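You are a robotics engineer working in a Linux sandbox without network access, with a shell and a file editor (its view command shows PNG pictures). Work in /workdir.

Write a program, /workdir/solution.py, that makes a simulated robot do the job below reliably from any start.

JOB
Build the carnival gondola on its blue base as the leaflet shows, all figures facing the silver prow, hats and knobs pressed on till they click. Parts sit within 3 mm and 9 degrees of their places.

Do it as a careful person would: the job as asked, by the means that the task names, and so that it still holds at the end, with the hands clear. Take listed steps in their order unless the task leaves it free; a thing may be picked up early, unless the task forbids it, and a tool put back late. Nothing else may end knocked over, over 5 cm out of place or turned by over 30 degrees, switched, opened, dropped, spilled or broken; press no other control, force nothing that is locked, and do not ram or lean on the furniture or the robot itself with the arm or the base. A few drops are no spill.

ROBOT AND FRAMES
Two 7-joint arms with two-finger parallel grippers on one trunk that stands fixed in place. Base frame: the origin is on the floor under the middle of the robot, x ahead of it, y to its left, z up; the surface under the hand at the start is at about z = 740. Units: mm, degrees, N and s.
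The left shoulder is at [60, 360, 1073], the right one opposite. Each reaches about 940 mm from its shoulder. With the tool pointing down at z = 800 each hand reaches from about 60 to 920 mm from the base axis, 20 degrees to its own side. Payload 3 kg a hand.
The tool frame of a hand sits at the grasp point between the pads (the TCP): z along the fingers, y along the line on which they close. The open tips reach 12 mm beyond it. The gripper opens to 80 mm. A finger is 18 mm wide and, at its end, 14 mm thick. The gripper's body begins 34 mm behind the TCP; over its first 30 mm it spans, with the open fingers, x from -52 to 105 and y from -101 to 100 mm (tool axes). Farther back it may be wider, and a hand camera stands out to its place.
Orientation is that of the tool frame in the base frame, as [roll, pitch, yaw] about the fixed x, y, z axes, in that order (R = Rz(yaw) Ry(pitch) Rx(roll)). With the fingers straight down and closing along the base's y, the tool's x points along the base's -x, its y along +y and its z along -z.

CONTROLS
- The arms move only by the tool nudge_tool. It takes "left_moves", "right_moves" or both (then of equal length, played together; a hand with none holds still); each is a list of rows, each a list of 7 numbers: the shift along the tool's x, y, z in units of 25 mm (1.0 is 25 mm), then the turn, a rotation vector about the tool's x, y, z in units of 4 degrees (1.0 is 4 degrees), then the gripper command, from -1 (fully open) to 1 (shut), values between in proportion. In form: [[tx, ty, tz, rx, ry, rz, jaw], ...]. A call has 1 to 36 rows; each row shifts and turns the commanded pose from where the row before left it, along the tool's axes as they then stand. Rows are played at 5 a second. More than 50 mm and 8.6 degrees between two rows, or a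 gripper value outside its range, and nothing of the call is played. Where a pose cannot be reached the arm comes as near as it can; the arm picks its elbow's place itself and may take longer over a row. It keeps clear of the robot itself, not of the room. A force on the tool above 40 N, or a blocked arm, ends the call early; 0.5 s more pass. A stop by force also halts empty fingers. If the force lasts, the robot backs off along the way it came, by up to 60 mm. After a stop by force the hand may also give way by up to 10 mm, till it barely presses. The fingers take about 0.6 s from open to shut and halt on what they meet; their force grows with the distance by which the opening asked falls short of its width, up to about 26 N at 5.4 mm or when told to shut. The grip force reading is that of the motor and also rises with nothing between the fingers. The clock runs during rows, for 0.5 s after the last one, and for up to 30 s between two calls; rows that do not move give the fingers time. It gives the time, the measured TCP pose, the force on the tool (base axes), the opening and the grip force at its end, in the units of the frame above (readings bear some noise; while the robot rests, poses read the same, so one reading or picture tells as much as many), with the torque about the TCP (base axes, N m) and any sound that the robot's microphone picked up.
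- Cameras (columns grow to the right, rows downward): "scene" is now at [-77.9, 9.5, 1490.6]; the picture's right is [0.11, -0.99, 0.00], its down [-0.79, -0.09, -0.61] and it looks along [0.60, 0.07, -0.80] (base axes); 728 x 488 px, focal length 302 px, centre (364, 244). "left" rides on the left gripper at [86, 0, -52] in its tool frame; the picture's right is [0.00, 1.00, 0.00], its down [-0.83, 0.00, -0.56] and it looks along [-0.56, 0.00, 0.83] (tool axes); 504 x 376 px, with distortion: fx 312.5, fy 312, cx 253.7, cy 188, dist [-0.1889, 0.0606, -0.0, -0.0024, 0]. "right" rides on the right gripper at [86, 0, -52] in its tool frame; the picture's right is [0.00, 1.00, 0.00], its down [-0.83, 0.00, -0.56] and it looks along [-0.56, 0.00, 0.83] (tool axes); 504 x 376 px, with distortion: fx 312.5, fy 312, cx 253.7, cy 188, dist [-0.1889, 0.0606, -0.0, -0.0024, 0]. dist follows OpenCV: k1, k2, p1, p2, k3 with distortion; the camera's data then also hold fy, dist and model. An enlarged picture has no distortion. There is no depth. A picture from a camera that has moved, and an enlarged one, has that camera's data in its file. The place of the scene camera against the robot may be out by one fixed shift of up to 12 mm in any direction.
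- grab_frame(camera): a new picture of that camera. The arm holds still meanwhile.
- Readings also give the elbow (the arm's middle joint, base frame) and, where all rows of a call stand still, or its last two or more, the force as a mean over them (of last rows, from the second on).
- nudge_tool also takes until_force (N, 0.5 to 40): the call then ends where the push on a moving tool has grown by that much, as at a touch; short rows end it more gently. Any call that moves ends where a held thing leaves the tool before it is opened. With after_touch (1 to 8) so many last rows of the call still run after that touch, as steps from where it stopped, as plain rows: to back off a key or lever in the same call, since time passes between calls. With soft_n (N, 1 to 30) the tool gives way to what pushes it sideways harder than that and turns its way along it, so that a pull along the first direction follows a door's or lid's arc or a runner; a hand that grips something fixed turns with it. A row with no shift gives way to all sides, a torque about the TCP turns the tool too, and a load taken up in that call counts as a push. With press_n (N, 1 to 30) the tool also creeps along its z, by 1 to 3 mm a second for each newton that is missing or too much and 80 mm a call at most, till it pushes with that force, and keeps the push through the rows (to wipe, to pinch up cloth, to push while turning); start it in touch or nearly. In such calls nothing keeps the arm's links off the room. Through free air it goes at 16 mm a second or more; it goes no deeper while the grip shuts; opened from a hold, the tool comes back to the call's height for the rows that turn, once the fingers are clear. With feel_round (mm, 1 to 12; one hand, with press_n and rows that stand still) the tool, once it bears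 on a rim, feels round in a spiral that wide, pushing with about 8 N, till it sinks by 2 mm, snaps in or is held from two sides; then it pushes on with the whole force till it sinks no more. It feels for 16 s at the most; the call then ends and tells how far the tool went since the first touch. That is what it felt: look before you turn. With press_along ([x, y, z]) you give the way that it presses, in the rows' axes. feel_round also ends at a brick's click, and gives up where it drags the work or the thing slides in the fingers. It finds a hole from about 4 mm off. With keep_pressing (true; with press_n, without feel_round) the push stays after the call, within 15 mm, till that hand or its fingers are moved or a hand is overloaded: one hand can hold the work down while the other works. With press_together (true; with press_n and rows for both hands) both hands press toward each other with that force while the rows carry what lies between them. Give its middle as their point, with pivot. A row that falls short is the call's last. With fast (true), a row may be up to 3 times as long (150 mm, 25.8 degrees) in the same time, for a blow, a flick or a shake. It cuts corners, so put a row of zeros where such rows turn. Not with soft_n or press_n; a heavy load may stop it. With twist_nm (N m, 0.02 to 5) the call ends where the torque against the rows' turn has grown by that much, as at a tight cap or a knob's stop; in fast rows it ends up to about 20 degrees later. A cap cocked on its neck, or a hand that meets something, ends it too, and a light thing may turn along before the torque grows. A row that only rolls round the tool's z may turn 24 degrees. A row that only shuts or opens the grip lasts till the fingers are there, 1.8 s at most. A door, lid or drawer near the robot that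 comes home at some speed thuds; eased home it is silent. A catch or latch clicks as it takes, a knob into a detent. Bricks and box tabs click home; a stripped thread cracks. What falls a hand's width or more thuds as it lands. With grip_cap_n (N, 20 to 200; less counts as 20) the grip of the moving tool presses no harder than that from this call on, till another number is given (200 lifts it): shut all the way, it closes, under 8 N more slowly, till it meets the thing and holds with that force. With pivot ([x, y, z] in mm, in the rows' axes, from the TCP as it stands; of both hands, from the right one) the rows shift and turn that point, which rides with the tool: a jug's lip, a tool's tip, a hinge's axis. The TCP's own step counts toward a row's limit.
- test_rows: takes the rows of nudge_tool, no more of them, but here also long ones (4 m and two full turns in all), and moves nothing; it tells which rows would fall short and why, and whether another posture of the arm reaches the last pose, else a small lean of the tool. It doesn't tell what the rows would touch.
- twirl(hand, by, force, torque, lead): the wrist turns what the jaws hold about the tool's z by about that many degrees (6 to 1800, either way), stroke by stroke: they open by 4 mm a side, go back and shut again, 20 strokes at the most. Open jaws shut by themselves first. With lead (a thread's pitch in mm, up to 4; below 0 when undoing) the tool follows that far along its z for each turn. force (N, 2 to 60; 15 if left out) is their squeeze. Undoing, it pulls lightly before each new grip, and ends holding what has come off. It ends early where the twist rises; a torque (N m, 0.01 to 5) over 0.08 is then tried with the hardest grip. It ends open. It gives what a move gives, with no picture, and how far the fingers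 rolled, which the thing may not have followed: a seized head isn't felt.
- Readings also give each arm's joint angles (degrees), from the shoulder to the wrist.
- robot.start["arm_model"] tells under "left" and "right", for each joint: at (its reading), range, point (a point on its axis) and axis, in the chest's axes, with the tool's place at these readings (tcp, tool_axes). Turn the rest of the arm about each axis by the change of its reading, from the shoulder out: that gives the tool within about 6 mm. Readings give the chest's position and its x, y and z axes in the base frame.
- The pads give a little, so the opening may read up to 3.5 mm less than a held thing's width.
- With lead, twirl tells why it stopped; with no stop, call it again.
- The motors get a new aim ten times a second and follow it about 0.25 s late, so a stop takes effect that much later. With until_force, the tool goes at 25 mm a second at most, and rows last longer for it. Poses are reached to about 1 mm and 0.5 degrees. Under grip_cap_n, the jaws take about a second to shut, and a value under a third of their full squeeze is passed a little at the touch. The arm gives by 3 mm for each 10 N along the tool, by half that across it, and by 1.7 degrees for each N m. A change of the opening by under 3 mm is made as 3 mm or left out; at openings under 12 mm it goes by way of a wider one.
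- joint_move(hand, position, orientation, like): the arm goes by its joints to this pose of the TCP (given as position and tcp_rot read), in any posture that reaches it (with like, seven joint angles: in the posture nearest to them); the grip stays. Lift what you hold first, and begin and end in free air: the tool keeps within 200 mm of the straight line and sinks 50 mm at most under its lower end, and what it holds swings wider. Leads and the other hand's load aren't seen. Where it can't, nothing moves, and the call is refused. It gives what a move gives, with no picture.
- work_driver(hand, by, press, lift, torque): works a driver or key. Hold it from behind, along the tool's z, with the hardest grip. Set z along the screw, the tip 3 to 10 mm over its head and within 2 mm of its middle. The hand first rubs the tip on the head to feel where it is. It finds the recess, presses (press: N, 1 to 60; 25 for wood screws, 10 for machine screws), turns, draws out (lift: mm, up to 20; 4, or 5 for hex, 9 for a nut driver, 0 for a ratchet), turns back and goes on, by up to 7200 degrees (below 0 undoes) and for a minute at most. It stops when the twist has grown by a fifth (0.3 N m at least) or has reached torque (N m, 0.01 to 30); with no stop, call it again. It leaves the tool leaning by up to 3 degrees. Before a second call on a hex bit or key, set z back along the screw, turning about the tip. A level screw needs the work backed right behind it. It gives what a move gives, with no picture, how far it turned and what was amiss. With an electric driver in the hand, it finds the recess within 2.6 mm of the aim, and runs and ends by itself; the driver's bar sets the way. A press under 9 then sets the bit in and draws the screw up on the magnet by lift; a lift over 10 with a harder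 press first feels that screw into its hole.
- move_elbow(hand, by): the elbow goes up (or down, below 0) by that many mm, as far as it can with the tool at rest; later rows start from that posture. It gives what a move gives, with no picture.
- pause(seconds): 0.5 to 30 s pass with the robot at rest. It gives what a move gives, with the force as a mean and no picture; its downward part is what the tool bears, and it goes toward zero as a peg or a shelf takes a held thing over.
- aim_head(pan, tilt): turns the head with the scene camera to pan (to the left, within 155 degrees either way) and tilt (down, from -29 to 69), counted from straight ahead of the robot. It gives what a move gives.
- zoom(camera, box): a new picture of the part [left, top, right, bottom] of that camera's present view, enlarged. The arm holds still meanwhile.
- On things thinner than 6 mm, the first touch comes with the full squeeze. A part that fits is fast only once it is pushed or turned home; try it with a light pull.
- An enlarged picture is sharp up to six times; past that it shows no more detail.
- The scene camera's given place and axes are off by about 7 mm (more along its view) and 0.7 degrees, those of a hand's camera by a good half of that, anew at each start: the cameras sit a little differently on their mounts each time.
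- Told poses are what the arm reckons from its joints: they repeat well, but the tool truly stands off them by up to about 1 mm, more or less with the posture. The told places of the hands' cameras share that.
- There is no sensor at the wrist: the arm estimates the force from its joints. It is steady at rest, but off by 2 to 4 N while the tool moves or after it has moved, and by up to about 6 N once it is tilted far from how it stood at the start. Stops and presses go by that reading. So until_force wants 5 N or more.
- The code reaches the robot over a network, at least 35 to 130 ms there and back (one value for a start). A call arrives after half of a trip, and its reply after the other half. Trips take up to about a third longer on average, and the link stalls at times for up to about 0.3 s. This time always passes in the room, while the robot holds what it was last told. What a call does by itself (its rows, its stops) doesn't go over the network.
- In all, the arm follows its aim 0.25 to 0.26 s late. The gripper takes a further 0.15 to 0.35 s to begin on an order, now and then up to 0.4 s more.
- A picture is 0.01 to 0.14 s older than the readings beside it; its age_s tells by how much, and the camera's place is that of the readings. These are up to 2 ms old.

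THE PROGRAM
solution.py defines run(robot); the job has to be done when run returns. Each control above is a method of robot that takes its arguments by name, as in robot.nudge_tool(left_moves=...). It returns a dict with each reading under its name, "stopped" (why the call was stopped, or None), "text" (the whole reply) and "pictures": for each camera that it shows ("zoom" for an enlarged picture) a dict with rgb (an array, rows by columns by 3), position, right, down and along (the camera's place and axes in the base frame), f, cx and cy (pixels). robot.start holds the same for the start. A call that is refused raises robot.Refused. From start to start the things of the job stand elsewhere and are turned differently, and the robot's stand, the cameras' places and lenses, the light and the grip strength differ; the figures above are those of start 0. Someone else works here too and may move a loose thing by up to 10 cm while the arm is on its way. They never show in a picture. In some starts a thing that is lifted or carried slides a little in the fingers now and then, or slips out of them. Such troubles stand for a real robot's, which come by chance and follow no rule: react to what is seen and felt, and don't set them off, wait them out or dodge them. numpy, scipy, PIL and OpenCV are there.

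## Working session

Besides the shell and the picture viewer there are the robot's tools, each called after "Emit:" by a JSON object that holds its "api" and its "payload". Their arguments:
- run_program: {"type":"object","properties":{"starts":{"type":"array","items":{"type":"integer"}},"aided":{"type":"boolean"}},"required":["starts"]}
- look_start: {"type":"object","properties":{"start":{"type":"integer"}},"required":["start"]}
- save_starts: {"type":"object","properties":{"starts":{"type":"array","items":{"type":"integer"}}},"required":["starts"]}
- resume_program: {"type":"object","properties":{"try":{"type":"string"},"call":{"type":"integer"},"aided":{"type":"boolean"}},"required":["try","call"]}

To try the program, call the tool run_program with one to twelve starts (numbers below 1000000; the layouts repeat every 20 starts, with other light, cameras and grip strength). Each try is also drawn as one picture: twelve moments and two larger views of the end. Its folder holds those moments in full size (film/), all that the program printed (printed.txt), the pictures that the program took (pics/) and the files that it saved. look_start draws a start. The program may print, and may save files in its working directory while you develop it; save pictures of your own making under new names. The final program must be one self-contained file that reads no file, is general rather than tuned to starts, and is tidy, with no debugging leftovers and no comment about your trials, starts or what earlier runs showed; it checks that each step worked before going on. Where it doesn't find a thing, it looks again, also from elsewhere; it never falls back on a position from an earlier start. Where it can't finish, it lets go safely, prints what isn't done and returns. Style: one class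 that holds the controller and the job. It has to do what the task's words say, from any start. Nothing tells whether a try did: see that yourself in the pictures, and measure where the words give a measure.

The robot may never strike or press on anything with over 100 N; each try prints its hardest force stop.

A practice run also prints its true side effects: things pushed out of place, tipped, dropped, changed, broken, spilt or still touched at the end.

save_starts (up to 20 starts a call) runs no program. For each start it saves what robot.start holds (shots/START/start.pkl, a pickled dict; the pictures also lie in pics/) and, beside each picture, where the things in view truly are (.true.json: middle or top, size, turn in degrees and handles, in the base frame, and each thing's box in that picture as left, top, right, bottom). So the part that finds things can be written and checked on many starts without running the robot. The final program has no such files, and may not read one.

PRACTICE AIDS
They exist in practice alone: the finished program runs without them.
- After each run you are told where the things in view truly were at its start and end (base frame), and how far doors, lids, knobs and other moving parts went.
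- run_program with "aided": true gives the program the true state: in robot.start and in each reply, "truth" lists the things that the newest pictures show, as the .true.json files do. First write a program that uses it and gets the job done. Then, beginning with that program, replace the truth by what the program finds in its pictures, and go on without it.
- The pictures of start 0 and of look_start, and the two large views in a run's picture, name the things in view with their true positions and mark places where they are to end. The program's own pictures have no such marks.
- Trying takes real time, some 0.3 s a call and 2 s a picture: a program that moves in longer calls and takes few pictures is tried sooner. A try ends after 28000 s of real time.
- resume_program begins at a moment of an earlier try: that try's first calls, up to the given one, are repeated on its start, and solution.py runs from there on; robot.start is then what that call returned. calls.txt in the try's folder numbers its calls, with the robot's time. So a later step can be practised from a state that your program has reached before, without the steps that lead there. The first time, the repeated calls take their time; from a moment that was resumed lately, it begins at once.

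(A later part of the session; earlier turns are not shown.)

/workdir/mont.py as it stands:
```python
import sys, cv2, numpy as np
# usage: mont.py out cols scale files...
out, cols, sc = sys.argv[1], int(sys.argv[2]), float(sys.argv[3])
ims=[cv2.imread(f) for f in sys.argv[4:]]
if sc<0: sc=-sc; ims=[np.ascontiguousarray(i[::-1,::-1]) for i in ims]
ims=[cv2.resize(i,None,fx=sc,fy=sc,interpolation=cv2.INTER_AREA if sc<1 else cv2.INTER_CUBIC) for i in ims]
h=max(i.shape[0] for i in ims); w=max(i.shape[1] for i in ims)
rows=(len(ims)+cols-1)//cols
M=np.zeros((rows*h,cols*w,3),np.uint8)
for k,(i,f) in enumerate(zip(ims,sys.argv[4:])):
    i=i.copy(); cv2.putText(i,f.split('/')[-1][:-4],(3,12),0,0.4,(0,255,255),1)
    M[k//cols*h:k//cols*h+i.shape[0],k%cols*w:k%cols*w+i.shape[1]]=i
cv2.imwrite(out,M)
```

```bash
cd /workdir; cut -c1-210 runs/014_start2/log.txt
```

```text
calib 0.6664121730634094
calib 0.6737818126461397
base [532.7  -19.6  766.56] [np.float64(0.8222431303867411), np.float64(0.7846314387834036)]
scene 0.6405632393241876
   spot hull 1.25
   spot red pole 0.94
   spot blue pole 1.05
   spot oar 1.01
   spot comb 0.88
   spot seat 0.8
   spot curl 0.99
   spot lady 0.91
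   spot gondolier 0.66
   spot gentleman 0.88
   spot lantern 0.93
   spot black hat 1.03
   spot straw hat 0.84
   spot first knob 0.72
   spot second knob 0.52
   inspect hull 2 0.97 [396.38 -19.73 750.37   0.69  -0.72 -89.93]
   inspect red pole 2 1.03 [ 532.37 -364.27  755.69    0.01    0.17  -84.21]
   inspect blue pole 2 1.11 [ 467.65 -364.2   755.86    0.03    0.16  -86.3 ]
   inspect oar 2 0.89 [ 463.09 -250.89  755.54    1.93    2.43  -90.4 ]
   inspect comb 2 0.95 [ 582.96 -258.8   755.58    1.65    1.68  -89.99]
   inspect seat 2 0.93 [416.86 293.49 750.36   0.4    0.2  -95.62]
   inspect curl 2 1.03 [ 523.25 -258.82  755.33    0.52    0.35  -90.07]
   inspect lady 2 0.96 [435.39 333.68 751.33  -0.02  -0.03  90.62]
   inspect gondolier 2 1.0 [ 339.12   76.96  751.21   -0.     -0.05 -128.65]
   inspect gentleman 2 0.92 [327.29 160.83 750.6   -0.11   0.23  84.55]
   inspect lantern 2 1.0 [ 614.62 -317.44  751.98   -0.02    0.1   103.14]
   inspect black hat 2 1.05 [ 533.7   332.88  759.25  127.08 -127.      0.06]
   inspect straw hat 2 1.01 [600.34 245.03 751.82  -0.25   0.03   1.55]
   inspect first knob 2 1.01 [ 438.28 -251.66  758.68   47.49  -77.13  -24.06]
   inspect second knob 2 1.1 [ 392.06 -368.2   758.75   83.54   87.83  121.12]
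PLAN hull direct left 0.05 70 70 tilts [1, 0] call 139
   pregrasp 1.14 [ 0.37 -0.03 -0.25] (np.float64(0.44855735950181397), np.float64(0.7851132912214129))
   grip 49.5 [ 0.05 -0.02 -0.08 -0.28  0.11  0.02]
   size_up 0.91 [0.5  0.52 0.82 0.85] moved [-0.42  0.11  0.85  0.04  0.24  0.16] rel [-0.62 -0.62 28.69 -0.09  0.23  0.1 ]
   size_up 0.93 [0.52 0.51 0.89 0.86] moved [-0.34  0.08  0.07 -0.13  0.14  0.05] rel [-0.37  0.34 13.77 -0.15  0.26  0.15]
   # 163 nudge_tool ["stopped in row 17 (left hand): the force on the tool changed by as much as was asked; the commanded pose now lies on the row's line, as far along as the tool got"]
   in 0.15 [-0.49  0.21 -0.15 -0.    0.18 -0.16] [-0.5, 0.8, -1.6]
   size_up 1.01 [0.62 0.52 0.88 0.86] moved [-0.53  0.11 -0.15 -0.05 -0.28 -0.07] rel [ 0.09  0.36 -0.01 -0.05 -0.09  0.05]
   DONE hull 0.39 0.4 t 181.0
PLAN curl direct left 0.18 24 24 tilts [7, 8] call 169
   pregrasp 1.11 [0.15 0.24 0.17] (np.float64(0.3256238486815691), np.float64(0.06170484331260873))
   grip 3.9 [-0.22 -0.31  0.42 -0.04 -0.3  -0.15]
   size_up 1.07 [0.81 0.76 0.55 0.59] moved [ 1.14  0.06 -0.44  0.   -0.43  0.18] rel [ 1.31 -0.16 33.54 -0.33 -0.31  0.22]
   size_up 1.05 [0.8  0.74 0.56 0.6 ] moved [-0.45  0.17 -0.11  0.01 -0.08  0.21] rel [-0.39  0.23 19.44 -0.04 -0.15  0.54]
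   in -0.74 [ 0.42  0.28  0.7   0.   -0.23 -0.12] [-1.4, 2.4, 6.2]
   size_up 0.98 [0.84 0.74 0.59 0.6 ] moved [-0.09 -0.06  0.87 -0.37  0.92 -0.32] rel [ 0.   -0.03  0.22 -0.46  0.7   0.03]
   DONE curl 0.45 1.0 t 226.4
PLAN comb direct right 0.03 24 24 tilts [2, 0] call 203
   pregrasp 1.01 [-0.32  0.27  0.62] (np.float64(0.7494031857358155), np.float64(0.1435958045054605))
   grip 3.9 [0.11 0.17 0.1  0.05 0.3  0.06]
   size_up 0.69 [0.62 0.41 0.57 0.66] moved [ 0.34  0.54 -1.96 -0.17  2.26 -1.53] rel [ 0.46  1.19 32.12 -0.08  2.5  -1.42]
   size_up 0.93 [0.76 0.62 0.57 0.63] moved [ 0.45 -0.27  1.43  0.12 -2.07  0.89] rel [ 0.1   0.57 21.45 -0.24 -2.03  1.01]
   in -0.56 [ 0.24 -0.48  0.56  0.01 -0.01  0.05] [-0.9, -1.2, 5.2]
   size_up 0.95 [0.72 0.68 0.51 0.63] moved [-0.2  -0.05  0.68 -0.2   1.55 -0.07] rel [-0.22  0.07  0.14 -0.23  1.42 -0.42]
   DONE comb 0.74 1.6 t 264.0
PLAN seat direct right 0.31 53 53 tilts [0, 0] call 233
   pregrasp 1.05 [-0.36 -0.27  0.1 ] (np.float64(0.4582435795055593), np.float64(0.24505989645268952))
   grip 33.1 [ 0.07 -0.3   0.   -0.13 -0.03  0.19]
   size_up 1.03 [0.71 0.78 0.53 0.58] moved [-0.08  0.25  0.17 -0.16  0.2  -0.24] rel [ 0.37  1.86 37.68 -0.18  0.06 -0.4 ]
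   size_up 1.04 [0.73 0.76 0.52 0.62] moved [-0.07  0.24  0.23 -0.06  0.02 -0.04] rel [-0.35  0.17 24.34 -0.27  0.18  0.09]
   # 262 nudge_tool ["stopped in row 28 (right hand): the force on the tool changed by as much as was asked; the commanded pose now lies on the row's line, as far along as the tool got"]
   in 0.65 [ 0.41 -0.13 -0.66 -0.28 -0.04 -0.15] [-0.6, 0.0, -0.4]
   size_up 0.99 [0.7  0.74 0.71 0.68] moved [-0.41  0.16  0.34  0.11  0.78 -0.02] rel [ 0.05  0.26  0.93 -0.18  0.84  0.12]
   DONE seat 1.05 1.0 t 311.4
PLAN lantern direct right 0.09 34 34 tilts [8, 8] call 270
   pregrasp 1.07 [-0.19 -0.68  0.16] (np.float64(0.7223941247416951), np.float64(0.31206519493781226))
   grip 12.9 [-0.12 -0.01 -0.31  0.08  0.13  0.15]
   size_up 0.79 [0.66 0.63 0.46 0.7 ] moved [ 0.29 -0.22 -0.38  0.2  -0.25 -0.91] rel [ 0.59 -1.36 32.93  0.23 -0.16 -0.92]
   size_up 0.82 [0.71 0.64 0.54 0.73] moved [ 0.2  -0.34  0.35  0.05  0.03  0.94] rel [ 0.35 -0.07 19.14  0.16  0.07  0.84]
   # 295 nudge_tool ["stopped in row 23 (right hand): the force on the tool changed by as much as was asked; the commanded pose now lies on the row's line, as far along as the tool got"]
   in 0.55 [ 0.67  0.22 -0.47 -0.14  0.18  0.14] [-1.6, -1.6, -1.3]
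   size_up 0.91 [0.71 0.69 0.65 0.72] moved [ 0.42 -0.31  0.56 -0.11  0.2   0.31] rel [-0.34  0.04  0.9   0.05  0.47  0.22]
   DONE lantern 0.91 0.7 t 351.1
PLAN gondolier direct right 0.03 37 37 tilts [0, 0] call 301
   pregrasp 1.1 [-0.38 -0.64  0.06] (np.float64(0.7501901003135549), np.float64(0.2914995885043824))
   grip 15.2 [ 0.09  0.25 -0.03  0.03 -0.    0.1 ]
   size_up 0.93 [0.74 0.69 0.63 0.56] moved [ 0.11 -0.19 -0.28 -0.15 -0.4   0.54] rel [-0.3   1.13 29.62 -0.03 -0.18  0.39]
   size_up 0.92 [0.75 0.7  0.61 0.53] moved [-0.21  0.08  0.43 -0.12  0.1  -0.03] rel [-0.19  0.4  16.5  -0.01  0.13  0.12]
   in -0.23 [ 0.06 -0.69  0.23  0.1   0.02 -0.09] [-1.5, -2.1, 3.9]
   size_up 1.02 [0.78 0.76 0.61 0.53] moved [ 0.18  0.17  0.1  -0.    0.18 -0.69] rel [-0.22  0.39  0.08  0.07  0.3  -0.35]
   DONE gondolier 0.38 0.7 t 394.2
PLAN lady direct left 1.38 37 43 tilts [0, 1] call 333
   pregrasp 1.05 [-0.01 -0.02 -0.44] (np.float64(0.44388676931261833), np.float64(0.10908694787447525))
   grip 15.0 [ 0.26 -0.32  0.28  0.01 -0.17  0.01]
   size_up 0.89 [0.71 0.62 0.63 0.64] moved [-0.87 -0.01 -0.46  0.81  0.05  0.26] rel [-0.25 -0.73 29.89  0.73  0.    0.76]
   size_up 0.89 [0.69 0.66 0.59 0.64] moved [-0.25  0.14 -0.07 -0.14 -0.18 -0.57] rel [ 0.07 -0.51 16.16  0.13 -0.2  -0.24]
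   in 0.15 [-0.76 -0.33 -0.15 -0.1  -0.49  0.24] [-1.8, 0.2, 5.7]
   size_up 0.97 [0.73 0.69 0.67 0.67] moved [-0.71  0.2   0.07  0.06 -0.53  0.19] rel [ 0.35 -0.12  0.11  0.15 -1.02 -0.07]
   DONE lady 0.24 1.1 t 448.9
PLAN gentleman direct right 0.17 37 37 tilts [0, 0] call 368
   pregrasp 0.95 [ 0.21 -0.06 -0.13] (np.float64(0.25474166827525135), np.float64(0.22144417709112343))
   grip 15.2 [0.57 0.32 0.18 0.02 0.19 0.1 ]
   size_up 0.86 [0.66 0.62 0.58 0.62] moved [-0.23  0.28 -0.08 -0.31 -0.3   0.23] rel [-0.67  1.39 31.15 -0.12 -0.51  0.66]
   size_up 0.88 [0.66 0.65 0.57 0.61] moved [-0.48  0.44  0.16  0.1   0.06  0.48] rel [ 0.03  0.39 17.13  0.02 -0.1   0.72]
   # 398 nudge_tool ["stopped in row 20 (right hand): the force on the tool changed by as much as was asked; the commanded pose now lies on the row's line, as far along as the tool got"]
   in 0.48 [-0.18  0.05 -0.48  0.11 -0.06 -0.25] [-2.4, -1.5, -0.2]
   size_up 0.86 [0.68 0.64 0.59 0.58] moved [-0.28  0.05  0.13 -0.16 -0.01 -0.56] rel [-0.15  0.14  0.6  -0.09 -0.1  -0.36]
   DONE gentleman 0.65 0.6 t 499.0
PLAN straw hat direct left 0.1 35 35 tilts [0, 0] call 404
   pregrasp 1.16 [-0.22 -0.16 -0.83] (np.float64(0.8710248785937269), np.float64(0.20037343032195892))
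   grip 14.0 [ 0.09  0.05  0.03 -0.06 -0.35  0.05]
   size_up 0.98 [0.85 0.76 0.75 0.74] moved [ 0.43 -0.14 -0.47  0.15  0.28  0.14] rel [-0.16  0.11 24.81  0.27  0.38  0.  ]
   size_up 0.96 [0.84 0.8  0.76 0.76] moved [-0.15  0.42 -0.21  0.   -0.02 -0.17] rel [-0.44  0.12 10.87  0.04  0.06  0.  ]
   # 430 nudge_tool ["stopped in row 15 (left hand): the force on the tool changed by as much as was asked; the commanded pose now lies on the row's line, as far along as the tool got"]
   in 0.97 [-0.72  0.1  -0.96  0.02 -0.    0.19] [-0.6, 0.7, 2.0]
   # 431 nudge_tool ['heard: snap']
   press 12 -0.43 [-1.32  0.45  0.44  0.02 -0.1   0.19] [-3.1, 2.1, 12.1]
   press 20 -0.63 [-1.66  0.57  0.64 -0.18 -0.3   0.19] [-3.6, 1.4, 20.2]
   press 28 -0.72 [-2.12  0.76  0.75 -0.28 -0.5   0.19] [-5.3, 2.2, 29.1]
   size_up 1.01 [0.79 0.68 0.81 0.82] moved [-1.18  1.33  0.49  0.28  0.2   0.43] rel [ 0.06 -0.02 -0.56 -0.37 -0.37 -0.  ]
   DONE straw hat 0.56 0.5 t 551.2
TROUBLE there is no way to grip the black hat
   inspect black hat 2 0.92 [ 533.61  333.9   758.69  -46.66 -173.79    0.72]
TROUBLE there is no way to grip the black hat
   inspect black hat 2 1.1 [533.09 332.18 752.74  -0.05   0.14 149.99]
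PLAN black hat direct left 0.02 45 45 tilts [0, 0] call 453
   pregrasp 1.1 [-0.43  1.58 -0.86] (np.float64(1.8511128624661433), np.float64(0.06496599151998722))
   grip 23.7 [-0.05 -0.39 -0.12  0.02 -0.09 -0.  ]
   size_up 0.93 [0.66 0.67 0.66 0.68] moved [-1.05  0.81 -1.08  0.12  0.4   0.33] rel [-1.08  1.53 24.17 -0.13 -0.51  1.04]
   size_up 0.90 [0.64 0.65 0.65 0.67] moved [ 0.2  -0.51 -0.23  0.06 -0.09 -0.06] rel [ 0.61 -0.55 11.58  0.23 -0.08 -0.22]
   in 0.43 [-0.62  0.23 -0.41  0.18 -0.38  0.26] [-0.6, 1.0, 7.4]
   # 482 nudge_tool ['heard: snap']
   press 12 -0.47 [-0.69 -0.04  0.49  0.18 -0.38  0.26] [-1.7, 1.2, 12.3]
   press 20 -0.78 [-1.91  0.1   0.79  0.19 -0.48  0.26] [-2.9, 2.6, 19.7]
   press 28 -1.08 [-2.54  0.21  1.09  0.09 -0.78  0.26] [-4.6, 3.3, 27.5]
   size_up 0.82 [0.58 0.58 0.72 0.74] moved [ 1.87 -0.98  0.5  -1.08 -0.98 -0.63] rel [ 0.14 -0.11 -0.69 -0.48  0.74 -1.01]
   DONE black hat 0.73 1.4 t 623.1
PLAN oar direct right 2.54 24 12 tilts [20, 22] call 492
   pregrasp 0.89 [-0.64 -0.69  0.4 ] (np.float64(1.0201697680933355), np.float64(0.12868089593959842))
   grip 3.0 [-0.06  0.67 -0.35  0.13 -0.19  0.01]
   size_up 0.86 [0.71 0.72 0.83 0.82] moved [ 0.55 -0.4  -0.59 -0.45 -0.27 -0.4 ] rel [-0.35  0.17 31.32 -0.15 -0.24 -0.72]
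   size_up 0.80 [0.72 0.73 0.87 0.82] moved [-0.24  0.36  0.56  0.    0.1   0.03] rel [-0.27  0.52 18.55 -0.08  0.24 -0.11]
   # 521 nudge_tool ["stopped in row 14 (right hand): the force on the tool changed by as much as was asked; the commanded pose now lies on the row's line, as far along as the tool got"]
   in 9.69 [ 4.17 -0.35 -8.7  -0.13 -0.09 -0.01] [-3.2, -1.7, -0.5]
   size_up 0.88 [0.73 0.74 0.85 0.82] moved [-0.17  0.46  0.62 -0.16  0.07 -0.1 ] rel [-0.8   0.79 29.09 -0.19  0.27 -0.22]
   size_up 0.81 [0.74 0.73 0.85 0.8 ] moved [-0.21  0.27  0.7  -0.06  0.05 -0.11] rel [-1.04  0.52 19.06  0.05  0.17  0.05]
   # 532 nudge_tool ["stopped in row 13 (right hand): the force on the tool changed by as much as was asked; the commanded pose now lies on the row's line, as far along as the tool got"]
   in 10.41 [ 3.68 -0.75 -9.67  0.13 -0.09 -0.04] [-0.2, 0.4, -0.1]
   size_up 0.86 [0.72 0.73 0.83 0.82] moved [-0.35  0.31  0.63  0.01  0.12  0.08] rel [-1.04 -0.22 28.76  0.13  0.22  0.13]
   size_up 0.81 [0.73 0.73 0.85 0.82] moved [-0.32  0.26  0.42 -0.13  0.09 -0.11] rel [-1.26 -0.2  18.6   0.03  0.2   0.08]
   # 543 nudge_tool ["stopped in row 13 (right hand): the force on the tool changed by as much as was asked; the commanded pose now lies on the row's line, as far along as the tool got"]
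   in 10.43 [ 3.89  0.02 -9.61  0.13 -0.1  -0.07] [-1.4, -1.2, 1.0]
   size_up 0.87 [0.74 0.72 0.84 0.82] moved [-0.33  0.21  0.4   0.01  0.1   0.03] rel [-0.61  0.85 27.67 -0.02 -0.29 -0.39]
   size_up 0.82 [0.72 0.73 0.89 0.81] moved [-0.4   0.15  0.54 -0.02  0.14 -0.04] rel [-0.56  0.78 17.67 -0.02 -0.3  -0.43]
   in -1.11 [-0.63 -0.38  0.78 -0.25  0.24  0.31] [-3.6, -2.8, 4.8]
   size_up 0.78 [0.68 0.83 0.75 0.81] moved [-0.35 -0.49  0.85 -0.63  2.39 -0.43] rel [-0.04 -0.02 -0.24 -0.72  2.14 -0.73]
   DONE oar 1.99 2.4 t 706.0
PLAN red pole direct right 0.01 31 31 tilts [0, 0] call 560
   pregrasp 1.12 [-0.62 -0.94  0.37] (np.float64(1.189797673426017), np.float64(0.14042475382234595))
   grip 10.8 [-0.26 -0.11 -0.34 -0.08  0.25 -0.11]
   size_up 1.07 [0.68 0.68 0.84 0.82] moved [-0.59  0.55 -0.94 -0.33 -0.15 -0.44] rel [-1.01  0.46 30.28 -0.3   0.03  0.  ]
   size_up 1.01 [0.68 0.63 0.83 0.84] moved [ 0.13  0.53  0.45 -0.05  0.01 -0.43] rel [ 0.06 -0.24 18.78 -0.29 -0.    0.  ]
   in -1.12 [-0.18  0.27  1.11 -0.15  0.37 -0.15] [-2.6, -3.8, 3.9]
   size_up 1.00 [0.64 0.62 0.74 0.82] moved [-0.14  0.26  0.55  0.42  0.11  3.34] rel [-0.5   0.02 -0.69 -0.05 -0.07  0.  ]
   DONE red pole 0.89 0.1 t 748.3
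PLAN blue pole direct right 0.08 31 31 tilts [7, 7] call 593
   pregrasp 1.19 [-0.77 -0.89  0.56] (np.float64(1.3036787927973557), np.float64(0.020795897361653742))
   grip 10.6 [-0.43  0.    0.04 -0.07  0.25  0.02]
   size_up 1.01 [0.6  0.71 0.8  0.81] moved [-0.27  0.45 -1.26 -0.24 -0.04 -0.61] rel [-0.52  0.39 30.89 -0.17 -0.02  0.  ]
   size_up 1.04 [0.62 0.75 0.82 0.8 ] moved [-0.16  0.18  0.14 -0.03  0.08 -0.26] rel [-0.61  0.48 18.3  -0.13 -0.02  0.  ]
   in -1.35 [-0.64 -0.24  1.28 -0.11  0.28 -0.08] [-2.0, -1.4, 3.3]
   size_up 1.10 [0.65 0.73 0.85 0.81] moved [ 0.94 -0.92  0.76 -0.33 -0.34  0.84] rel [ 0.63 -0.68 -0.71 -0.59 -0.57 -0.  ]
   DONE blue pole 0.73 0.8 t 790.4
TROUBLE there is no way to grip the first knob
   inspect first knob 2 1.1 [ 438.37 -253.27  758.07   48.49  -76.64  -25.08]
PLAN first knob direct left 4.6 40 34 tilts [22, 68] call 632
   pregrasp 1.15 [ 0.68 -0.1   0.48] (np.float64(0.8411010338897037), np.float64(0.36453310594922583))
   grip 13.1 [-0.33 -0.08 -0.75 -0.02  0.02  0.06]
   size_up 0.98 [0.76 0.8  0.66 0.73] moved [ 0.13 -0.02  0.42  0.41  0.54 -0.21] rel [-0.75 -0.18 25.81  1.47  0.76  0.  ]
   size_up 0.99 [0.79 0.79 0.72 0.8 ] moved [ 0.29  0.47 -0.3  -0.15 -0.19 -0.31] rel [ 0.19  0.37 11.32 -0.32 -0.38  0.  ]
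   # 659 nudge_tool ["stopped in row 15 (left hand): the force on the tool changed by as much as was asked; the commanded pose now lies on the row's line, as far along as the tool got"]
   in 1.19 [-1.18  0.87 -0.23 -0.1  -0.05 -0.  ] [-0.9, -0.9, 3.1]
   press 12 0.82 [-0.96  0.67  0.3  -0.14 -0.26  0.21] [-0.4, -1.9, 14.0]
   # 661 nudge_tool ['heard: snap']
   press 20 -0.57 [ 0.46  1.54  0.53 -0.17 -0.37  0.36] [0.8, -2.4, 19.0]
   press 28 -4.57 [ 4.18  2.9   2.08 -0.29 -0.48  0.46] [-0.2, -1.4, 24.1]
   size_up 1.02 [0.78 0.73 0.75 0.72] moved [-1.59  2.    4.49  1.95 -0.34  0.31] rel [ 0.1  -0.08  0.26  1.18 -0.46 -0.  ]
   DONE first knob 0.37 1.3 t 856.1
PLAN second knob direct right 3.35 34 34 tilts [30, 59] call 668
   pregrasp 0.0 [-0.38 -0.37 -0.18] (np.float64(0.5595769080604923), np.float64(0.019665006336423665))
TROUBLE the second knob is not where it was
   inspect second knob 2 0.0 [ 382.16 -337.27  757.53  -35.13   69.98 -119.23]
   inspect second knob 3 0.0 [ 427.21 -378.87  775.81   27.3   -95.83  -55.12]
   spot second knob 0.71
   inspect second knob 2 1.11 [ 360.48 -272.72  758.54   79.07   97.67  125.48]
PLAN second knob direct right 3.17 34 34 tilts [38, 52] call 706
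   pregrasp 1.16 [-1.3  -0.79  0.41] (np.float64(1.5749811161230218), np.float64(0.13073478432240965))
   grip 13.1 [ 0.53  0.33 -0.29 -0.2   0.13  0.14]
   size_up 0.93 [0.67 0.81 0.7  0.66] moved [-0.31 -0.85 -0.1   0.13 -0.47  0.2 ] rel [-0.97 -1.4  25.34  0.56 -0.77  0.  ]
   size_up 1.01 [0.79 0.83 0.78 0.69] moved [-0.35  0.65  0.05 -0.34  0.21 -0.21] rel [-0.16  0.54 11.78 -0.5  -0.11 -0.  ]
   in 0.73 [-0.29 -1.38 -0.73  0.12 -0.34 -0.16] [1.5, -3.3, 7.3]
   # 736 nudge_tool ['heard: snap']
   press 12 -0.54 [ 0.5  -1.54  0.37  0.14 -0.54 -0.22] [1.4, -3.3, 12.1]
   press 20 -0.72 [ 0.71 -2.13  0.42  0.28 -0.64 -0.34] [1.3, -3.4, 19.1]
   press 28 -1.89 [ 1.71 -2.73  1.09  0.37 -0.85 -0.58] [1.1, -2.9, 27.7]
   size_up 0.55 [0.23 0.59 0.64 0.59] moved [2.04 0.4  0.79 4.42 0.65 0.32] rel [-0.7   2.21 -1.41  4.37  1.32 -0.  ]
   DONE second knob 2.16 4.6 t 961.1
END not done: [] t 970.5 cpu 103
```

View /workdir/runs/014_start2/film.png

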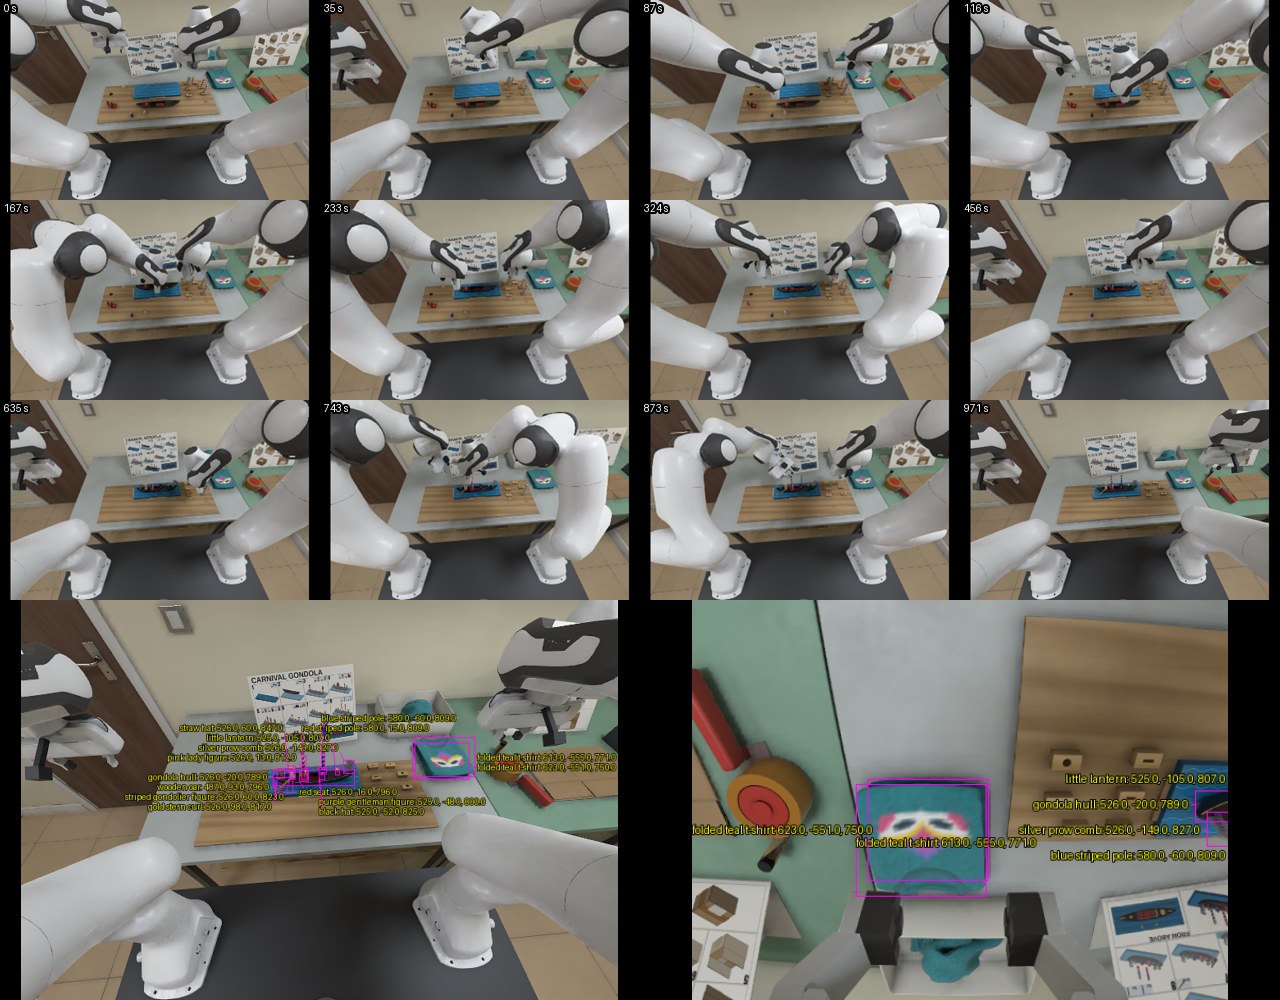

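```bash
cd /workdir && grep -v "size_up\|   grip\|   spot\|stopped in row" runs/014_start7/log.txt | cut -c1-170; ls runs/014_start2/show | tail -12; python mont.py /tmp/m.png 2 0.8 $(ls runs/014_start2/show/* | tail -10)
```

```text
calib 0.6878930574600609
calib 0.7037641251483147
base [533.09 -19.29 766.43] [np.float64(0.8039293642075016), np.float64(0.8080031727422453)]
scene 0.634473290101704
   inspect hull 2 0.98 [396.88 -19.32 750.31   1.29  -0.96 -89.98]
   inspect red pole 2 1.05 [ 533.56 -365.1   756.29    0.14    0.04  -93.69]
   inspect blue pole 2 1.13 [ 468.69 -364.41  755.7     0.19    0.07  -86.22]
   inspect oar 2 0.94 [ 463.17 -251.11  755.61    2.27    2.24  -90.  ]
   inspect comb 2 0.96 [ 583.05 -259.47  755.31    1.57    1.72  -90.06]
   inspect seat 2 0.9 [337.44 163.51 750.46   0.14   0.35 -87.46]
   inspect curl 2 1.07 [ 522.97 -259.5   755.18    0.46    0.48  -90.12]
   inspect lady 2 0.99 [407.94 336.24 750.65   0.13  -0.1   -9.43]
   inspect gentleman 2 0.94 [ 508.91  226.34  750.89   -0.12   -0.05 -122.94]
   inspect lantern 2 0.96 [ 654.87 -230.54  740.46   -0.08    0.02 -178.17]
   inspect black hat 2 1.02 [ 531.98  333.16  758.84 -127.22  127.24   -0.64]
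   inspect straw hat 2 1.02 [407.34 258.78 752.14   0.29   0.15  14.39]
   inspect first knob 2 1.1 [ 427.93 -257.92  758.11   85.61  -29.77   19.31]
PLAN hull direct left 0.08 70 70 tilts [1, 0] call 167
   pregrasp 1.13 [-0.28 -0.99 -0.58] (np.float64(1.1793260356858988), np.float64(1.1628620744945166))
   in 0.13 [ 0.15  0.14 -0.13 -0.2  -0.15  0.03] [-0.9, -0.4, 0.7]
   DONE hull 0.19 0.5 t 230.1
PLAN curl direct left 0.18 24 24 tilts [7, 7] call 200
   pregrasp 1.08 [0.18 0.01 0.08] (np.float64(0.1994332207841674), np.float64(0.2649374212622665))
   in -0.49 [-0.15  0.17  0.51 -0.1   0.12 -0.13] [-1.6, -0.2, 5.9]
   DONE curl 0.29 1.0 t 277.6
PLAN comb direct right 0.03 24 24 tilts [2, 0] call 234
   pregrasp 0.85 [-0.14 -0.25 -0.3 ] (np.float64(0.4161663374986245), np.float64(0.18195917773232814))
   in -0.68 [ 0.43 -0.14  0.66 -0.09  0.24 -0.12] [-0.7, -1.3, 7.2]
   DONE comb 1.02 1.6 t 320.0
PLAN seat direct right 0.31 53 53 tilts [0, 0] call 264
   pregrasp 1.07 [ 0.58 -0.29 -0.41] (np.float64(0.7673473853018679), np.float64(0.09595839215901818))
   in 0.57 [-0.52 -0.65 -0.59  0.24 -0.14 -0.07] [-2.5, -2.8, 7.1]
   DONE seat 0.78 0.6 t 366.4
PLAN lantern direct right 0.1 34 34 tilts [8, 7] call 300
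   pregrasp 1.05 [-0.03 -0.39 -0.16] (np.float64(0.4234065118972252), np.float64(0.2117230900161516))
   in 0.7 [ 0.44 -0.56 -0.65 -0.19 -0.01  0.09] [0.9, 0.2, 2.8]
   DONE lantern 0.6 1.0 t 406.6
TROUBLE the gondolier is not to be seen
   inspect gondolier 2 1.06 [ 534.25  294.86  751.54   -0.      0.29 -179.6 ]
PLAN gondolier direct left 0.19 37 37 tilts [0, 0] call 408
   pregrasp 1.09 [-0.57 -0.21 -0.36] (np.float64(0.7092935441120478), np.float64(0.1625155975173317))
   in -0.6 [-0.27 -0.23  0.59  0.14  0.06 -0.01] [-2.1, 0.8, 6.5]
   DONE gondolier 0.24 0.8 t 547.2
PLAN lady direct right 0.85 37 43 tilts [0, 0] call 439
   pregrasp 0.97 [-0.11 -0.26 -0.47] (np.float64(0.5520752634308308), np.float64(0.05772916339324513))
   in -0.47 [-0.51 -0.6   0.47 -0.1   0.1  -0.13] [-3.0, -0.3, 7.4]
   DONE lady 0.35 1.9 t 595.8
PLAN gentleman direct right 0.04 37 37 tilts [0, 0] call 475
   pregrasp 0.91 [ 0.05 -0.22 -0.34] (np.float64(0.40738621064583713), np.float64(0.5035178060951295))
   in 0.6 [-0.17 -0.44 -0.6  -0.06 -0.33  0.07] [0.5, -0.6, 1.4]
   DONE gentleman 0.52 0.8 t 640.7
PLAN straw hat direct right 0.1 35 35 tilts [0, 0] call 509
   pregrasp 1.06 [-0.11 -0.36 -1.49] (np.float64(1.5420491881586287), np.float64(0.06098788385462361))
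   in 0.65 [-0.71 -0.51 -0.65 -0.17 -0.02 -0.11] [-1.1, 0.1, 1.6]
   # 536 nudge_tool ['heard: snap']
   press 12 -1.05 [-1.01 -0.7   1.05  0.03 -0.22 -0.11] [-2.7, -0.1, 12.4]
   press 20 -0.95 [-1.61 -0.99  0.96  0.13 -0.22 -0.11] [-4.0, -1.4, 20.0]
   press 28 -1.25 [-2.22 -1.59  1.26  0.13 -0.32 -0.11] [-6.7, -2.8, 29.5]
   DONE straw hat 1.69 0.2 t 690.8
TROUBLE there is no way to grip the black hat
   inspect black hat 2 0.98 [ 533.13  333.93  758.47  -46.62 -173.81    0.41]
TROUBLE there is no way to grip the black hat
   inspect black hat 2 1.09 [533.14 332.14 752.61  -0.06  -0.01  29.99]
PLAN black hat direct left 0.01 45 45 tilts [0, 0] call 555
   pregrasp 1.1 [-0.61  1.22 -0.66] (np.float64(1.5198814197348383), np.float64(0.02416279721442596))
   in 0.28 [-1.17 -0.05 -0.3  -0.07  0.    0.17] [-0.9, -0.8, 7.8]
   # 585 nudge_tool ['heard: snap']
   press 12 -0.72 [-1.05  0.13  0.7  -0.07 -0.1   0.17] [-0.8, -1.4, 11.3]
   press 20 -2.03 [-2.76  0.33  2.   -0.07 -0.4   0.17] [-4.9, -0.6, 20.2]
   press 28 -2.13 [-3.19  0.09  2.1  -0.17 -0.4   0.17] [-5.3, 1.3, 27.4]
   DONE black hat 0.71 0.8 t 759.4
PLAN oar direct right 2.2 24 12 tilts [12, 15] call 593
   pregrasp 0.81 [ 0.04 -0.86  0.25] (np.float64(0.8945849675639287), np.float64(0.16222570200547595))
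   in -1.1 [-0.16 -0.31  1.21 -0.14 -0.17 -0.18] [-0.8, 0.0, 2.6]
   NOT DONE oar 5.18 3.9 t 810.0
   inspect oar 2 0.26 [ 477.69  114.87  767.71   -8.29    0.18 -129.14]
   inspect oar 3 0.91 [487.46 120.44 754.86   1.15   2.27 -90.48]
PLAN oar direct right 3.61 12 12 tilts [13, 15] call 644
   pregrasp 0.94 [ 0.06 -0.75  0.64] (np.float64(0.9871683095189497), np.float64(0.7663371070371064))
   in -1.31 [-0.12 -0.02  1.23 -0.02  0.13  0.2 ] [-2.4, -0.3, 7.0]
   DONE oar 2.13 2.4 t 882.8
PLAN red pole direct right 0.0 31 31 tilts [0, 0] call 675
   pregrasp 1.09 [-0.78 -0.13 -0.62] (np.float64(1.0028034130935164), np.float64(0.18498772722620652))
   in -0.8 [ 0.04  0.3   0.8  -0.19 -0.11 -0.14] [-1.7, -1.3, 4.3]
   DONE red pole 0.96 0.2 t 925.7
PLAN blue pole direct right 0.07 31 31 tilts [7, 8] call 708
   pregrasp 1.18 [-0.9  -0.72  0.17] (np.float64(1.1682458888289367), np.float64(0.08557819299466507))
   in -0.79 [ 0.63 -0.3   0.88  0.01 -0.11 -0.24] [-1.3, 1.2, 5.7]
   DONE blue pole 1.17 0.3 t 968.9
TROUBLE there is no way to grip the first knob
   inspect first knob 2 1.13 [ 429.16 -258.05  757.81   86.38  -27.56   16.78]
TROUBLE there is no way to grip the first knob
   inspect first knob 2 1.13 [ 429.19 -258.07  757.89   86.49  -27.12   16.5 ]
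TROUBLE there is no way to grip the first knob
   inspect second knob 2 1.07 [ 552.67 -283.56  757.82    0.28 -101.33  -84.22]
TROUBLE there is no way to grip the second knob
   inspect second knob 2 1.09 [ 552.48 -283.68  757.87    0.68 -102.24  -84.41]
TROUBLE there is no way to grip the second knob
   inspect second knob 2 1.08 [ 552.43 -283.65  757.78    1.31 -102.43  -84.67]
TROUBLE there is no way to grip the second knob
END not done: ['first knob', 'second knob'] t 1062.2 cpu 205
056_bluepole.png
057_bluepole.png
058_bluepole.png
059_firstknob.png
060_firstknob.png
061_firstknob.png
062_firstknob.png
063_secondknob.png
064_secondknob.png
065_secondknob.png
066_secondknob.png
067_secondknob.png
```

View /tmp/m.png

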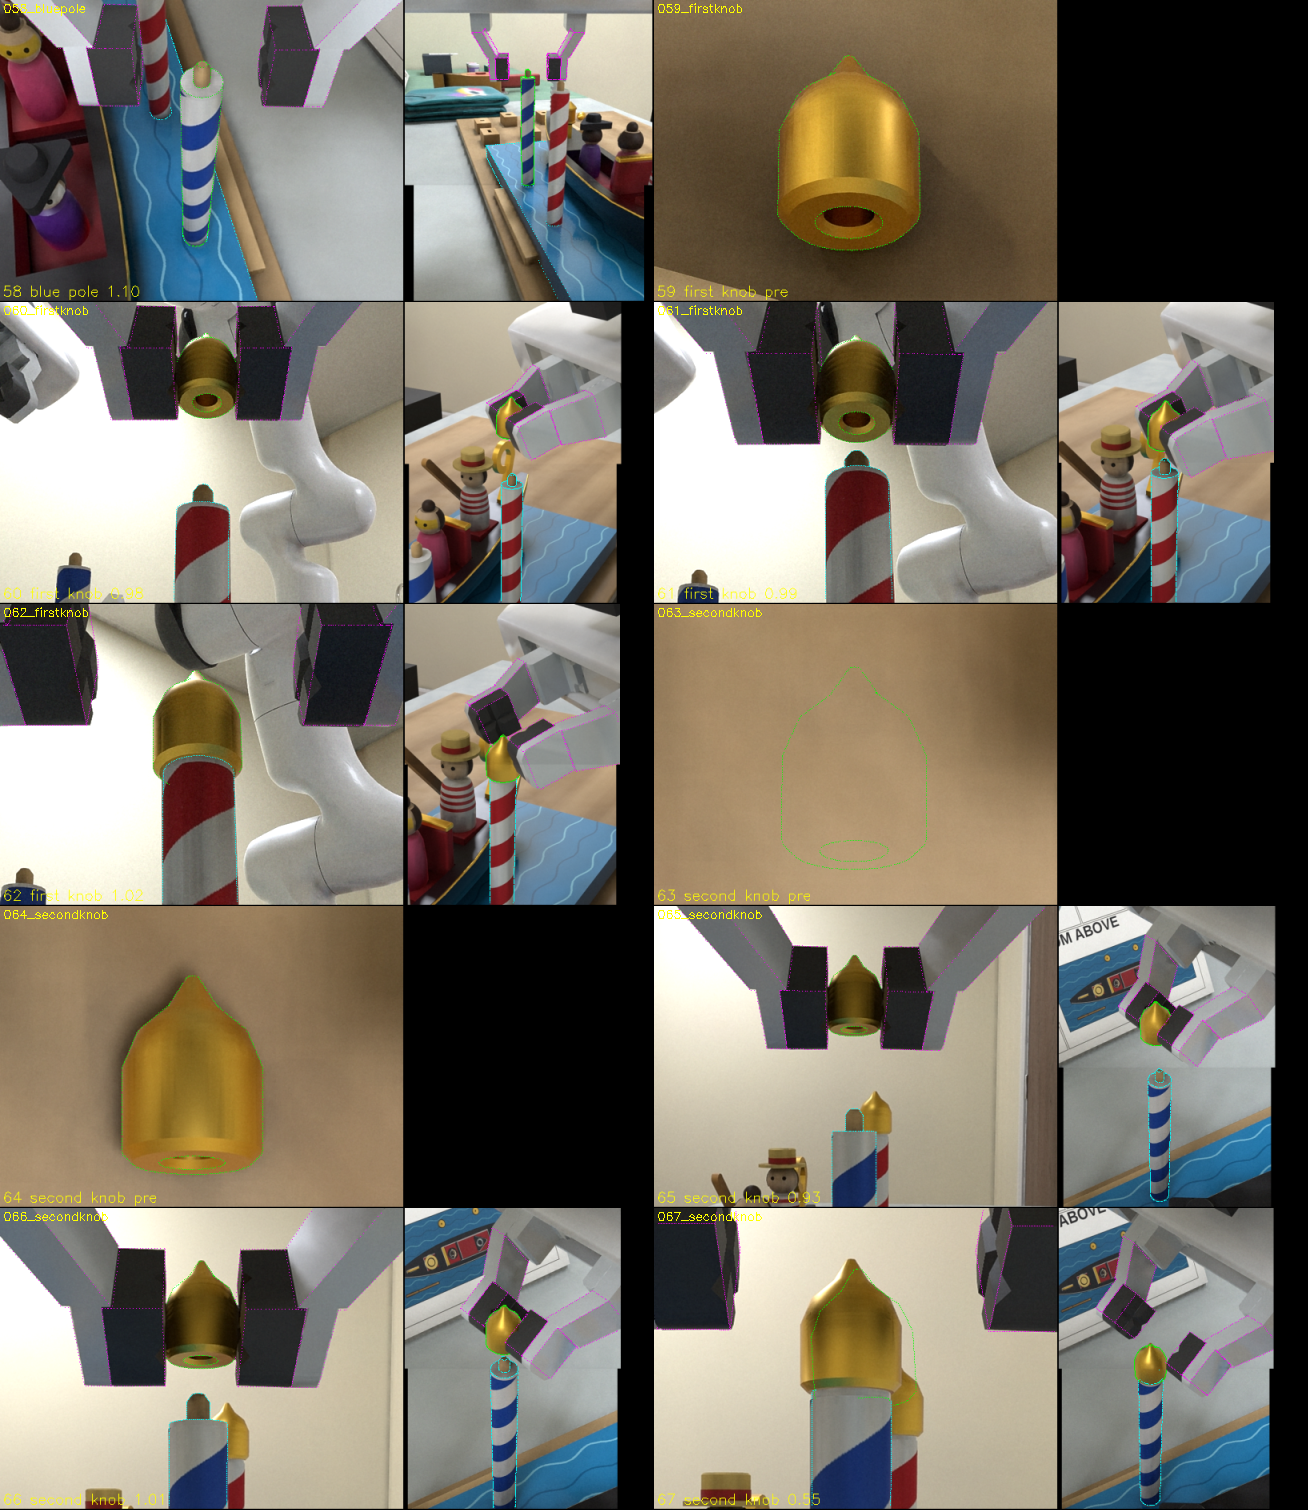

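```bash
cd /workdir && ls runs/014_start2 && du -sh runs/014_start2/* runs; df -h /workdir | tail -1; cp solution.py runs/014_start2/sol.py;  cp solution.py runs/014_start7/sol.py; python mont.py /tmp/m.png 2 0.9 $(ls runs/014_start2/show/*oar* | sed -n '1p;3p;5p;9p;10p') $(ls runs/014_start7/show/*oar* | sed -n '3p;4p;8p'); grep "spot" runs/014_start7/log.txt | tr -d '\n'
```

```text
calls.txt
film
film.png
log.txt
pics
printed.txt
rec.pkl
show
solution.py
16K	runs/014_start2/calls.txt
2.9M	runs/014_start2/film
1.5M	runs/014_start2/film.png
16K	runs/014_start2/log.txt
69M	runs/014_start2/pics
4.0K	runs/014_start2/printed.txt
72M	runs/014_start2/rec.pkl
27M	runs/014_start2/show
88K	runs/014_start2/solution.py
1.8G	runs
/dev/vda        252G  3.6G   78G   5% /
   spot hull 1.26   spot red pole 0.89   spot blue pole 1.07   spot oar 1.0   spot comb 0.87   spot seat 0.86   spot curl 0.98   spot lady 0.94   spot gondolier 0.4   spot gentleman 0.78   spot lantern 0.79   spot black hat 1.0   spot straw hat 0.76   spot first knob 0.74   spot second knob 0.31   spot gondolier 0.29   spot second knob 0.0   spot gondolier 0.15   spot second knob 0.14   spot gondolier 0.0   spot second knob 0.0   spot gondolier 0.35   spot second knob 0.0   spot gondolier 0.14   spot second knob 0.0   spot gondolier 0.12   spot second knob 0.0   spot gondolier 0.1   spot second knob 0.0   spot gondolier 0.11   spot second knob 0.0   spot gondolier 0.4   spot gondolier 0.01   spot gondolier 0.17   spot gondolier 0.0   spot gondolier 0.13   spot gondolier 0.0   spot gondolier 0.0   spot gondolier 0.07   spot gondolier 0.03   spot gondolier 0.7   spot second knob 0.67
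```

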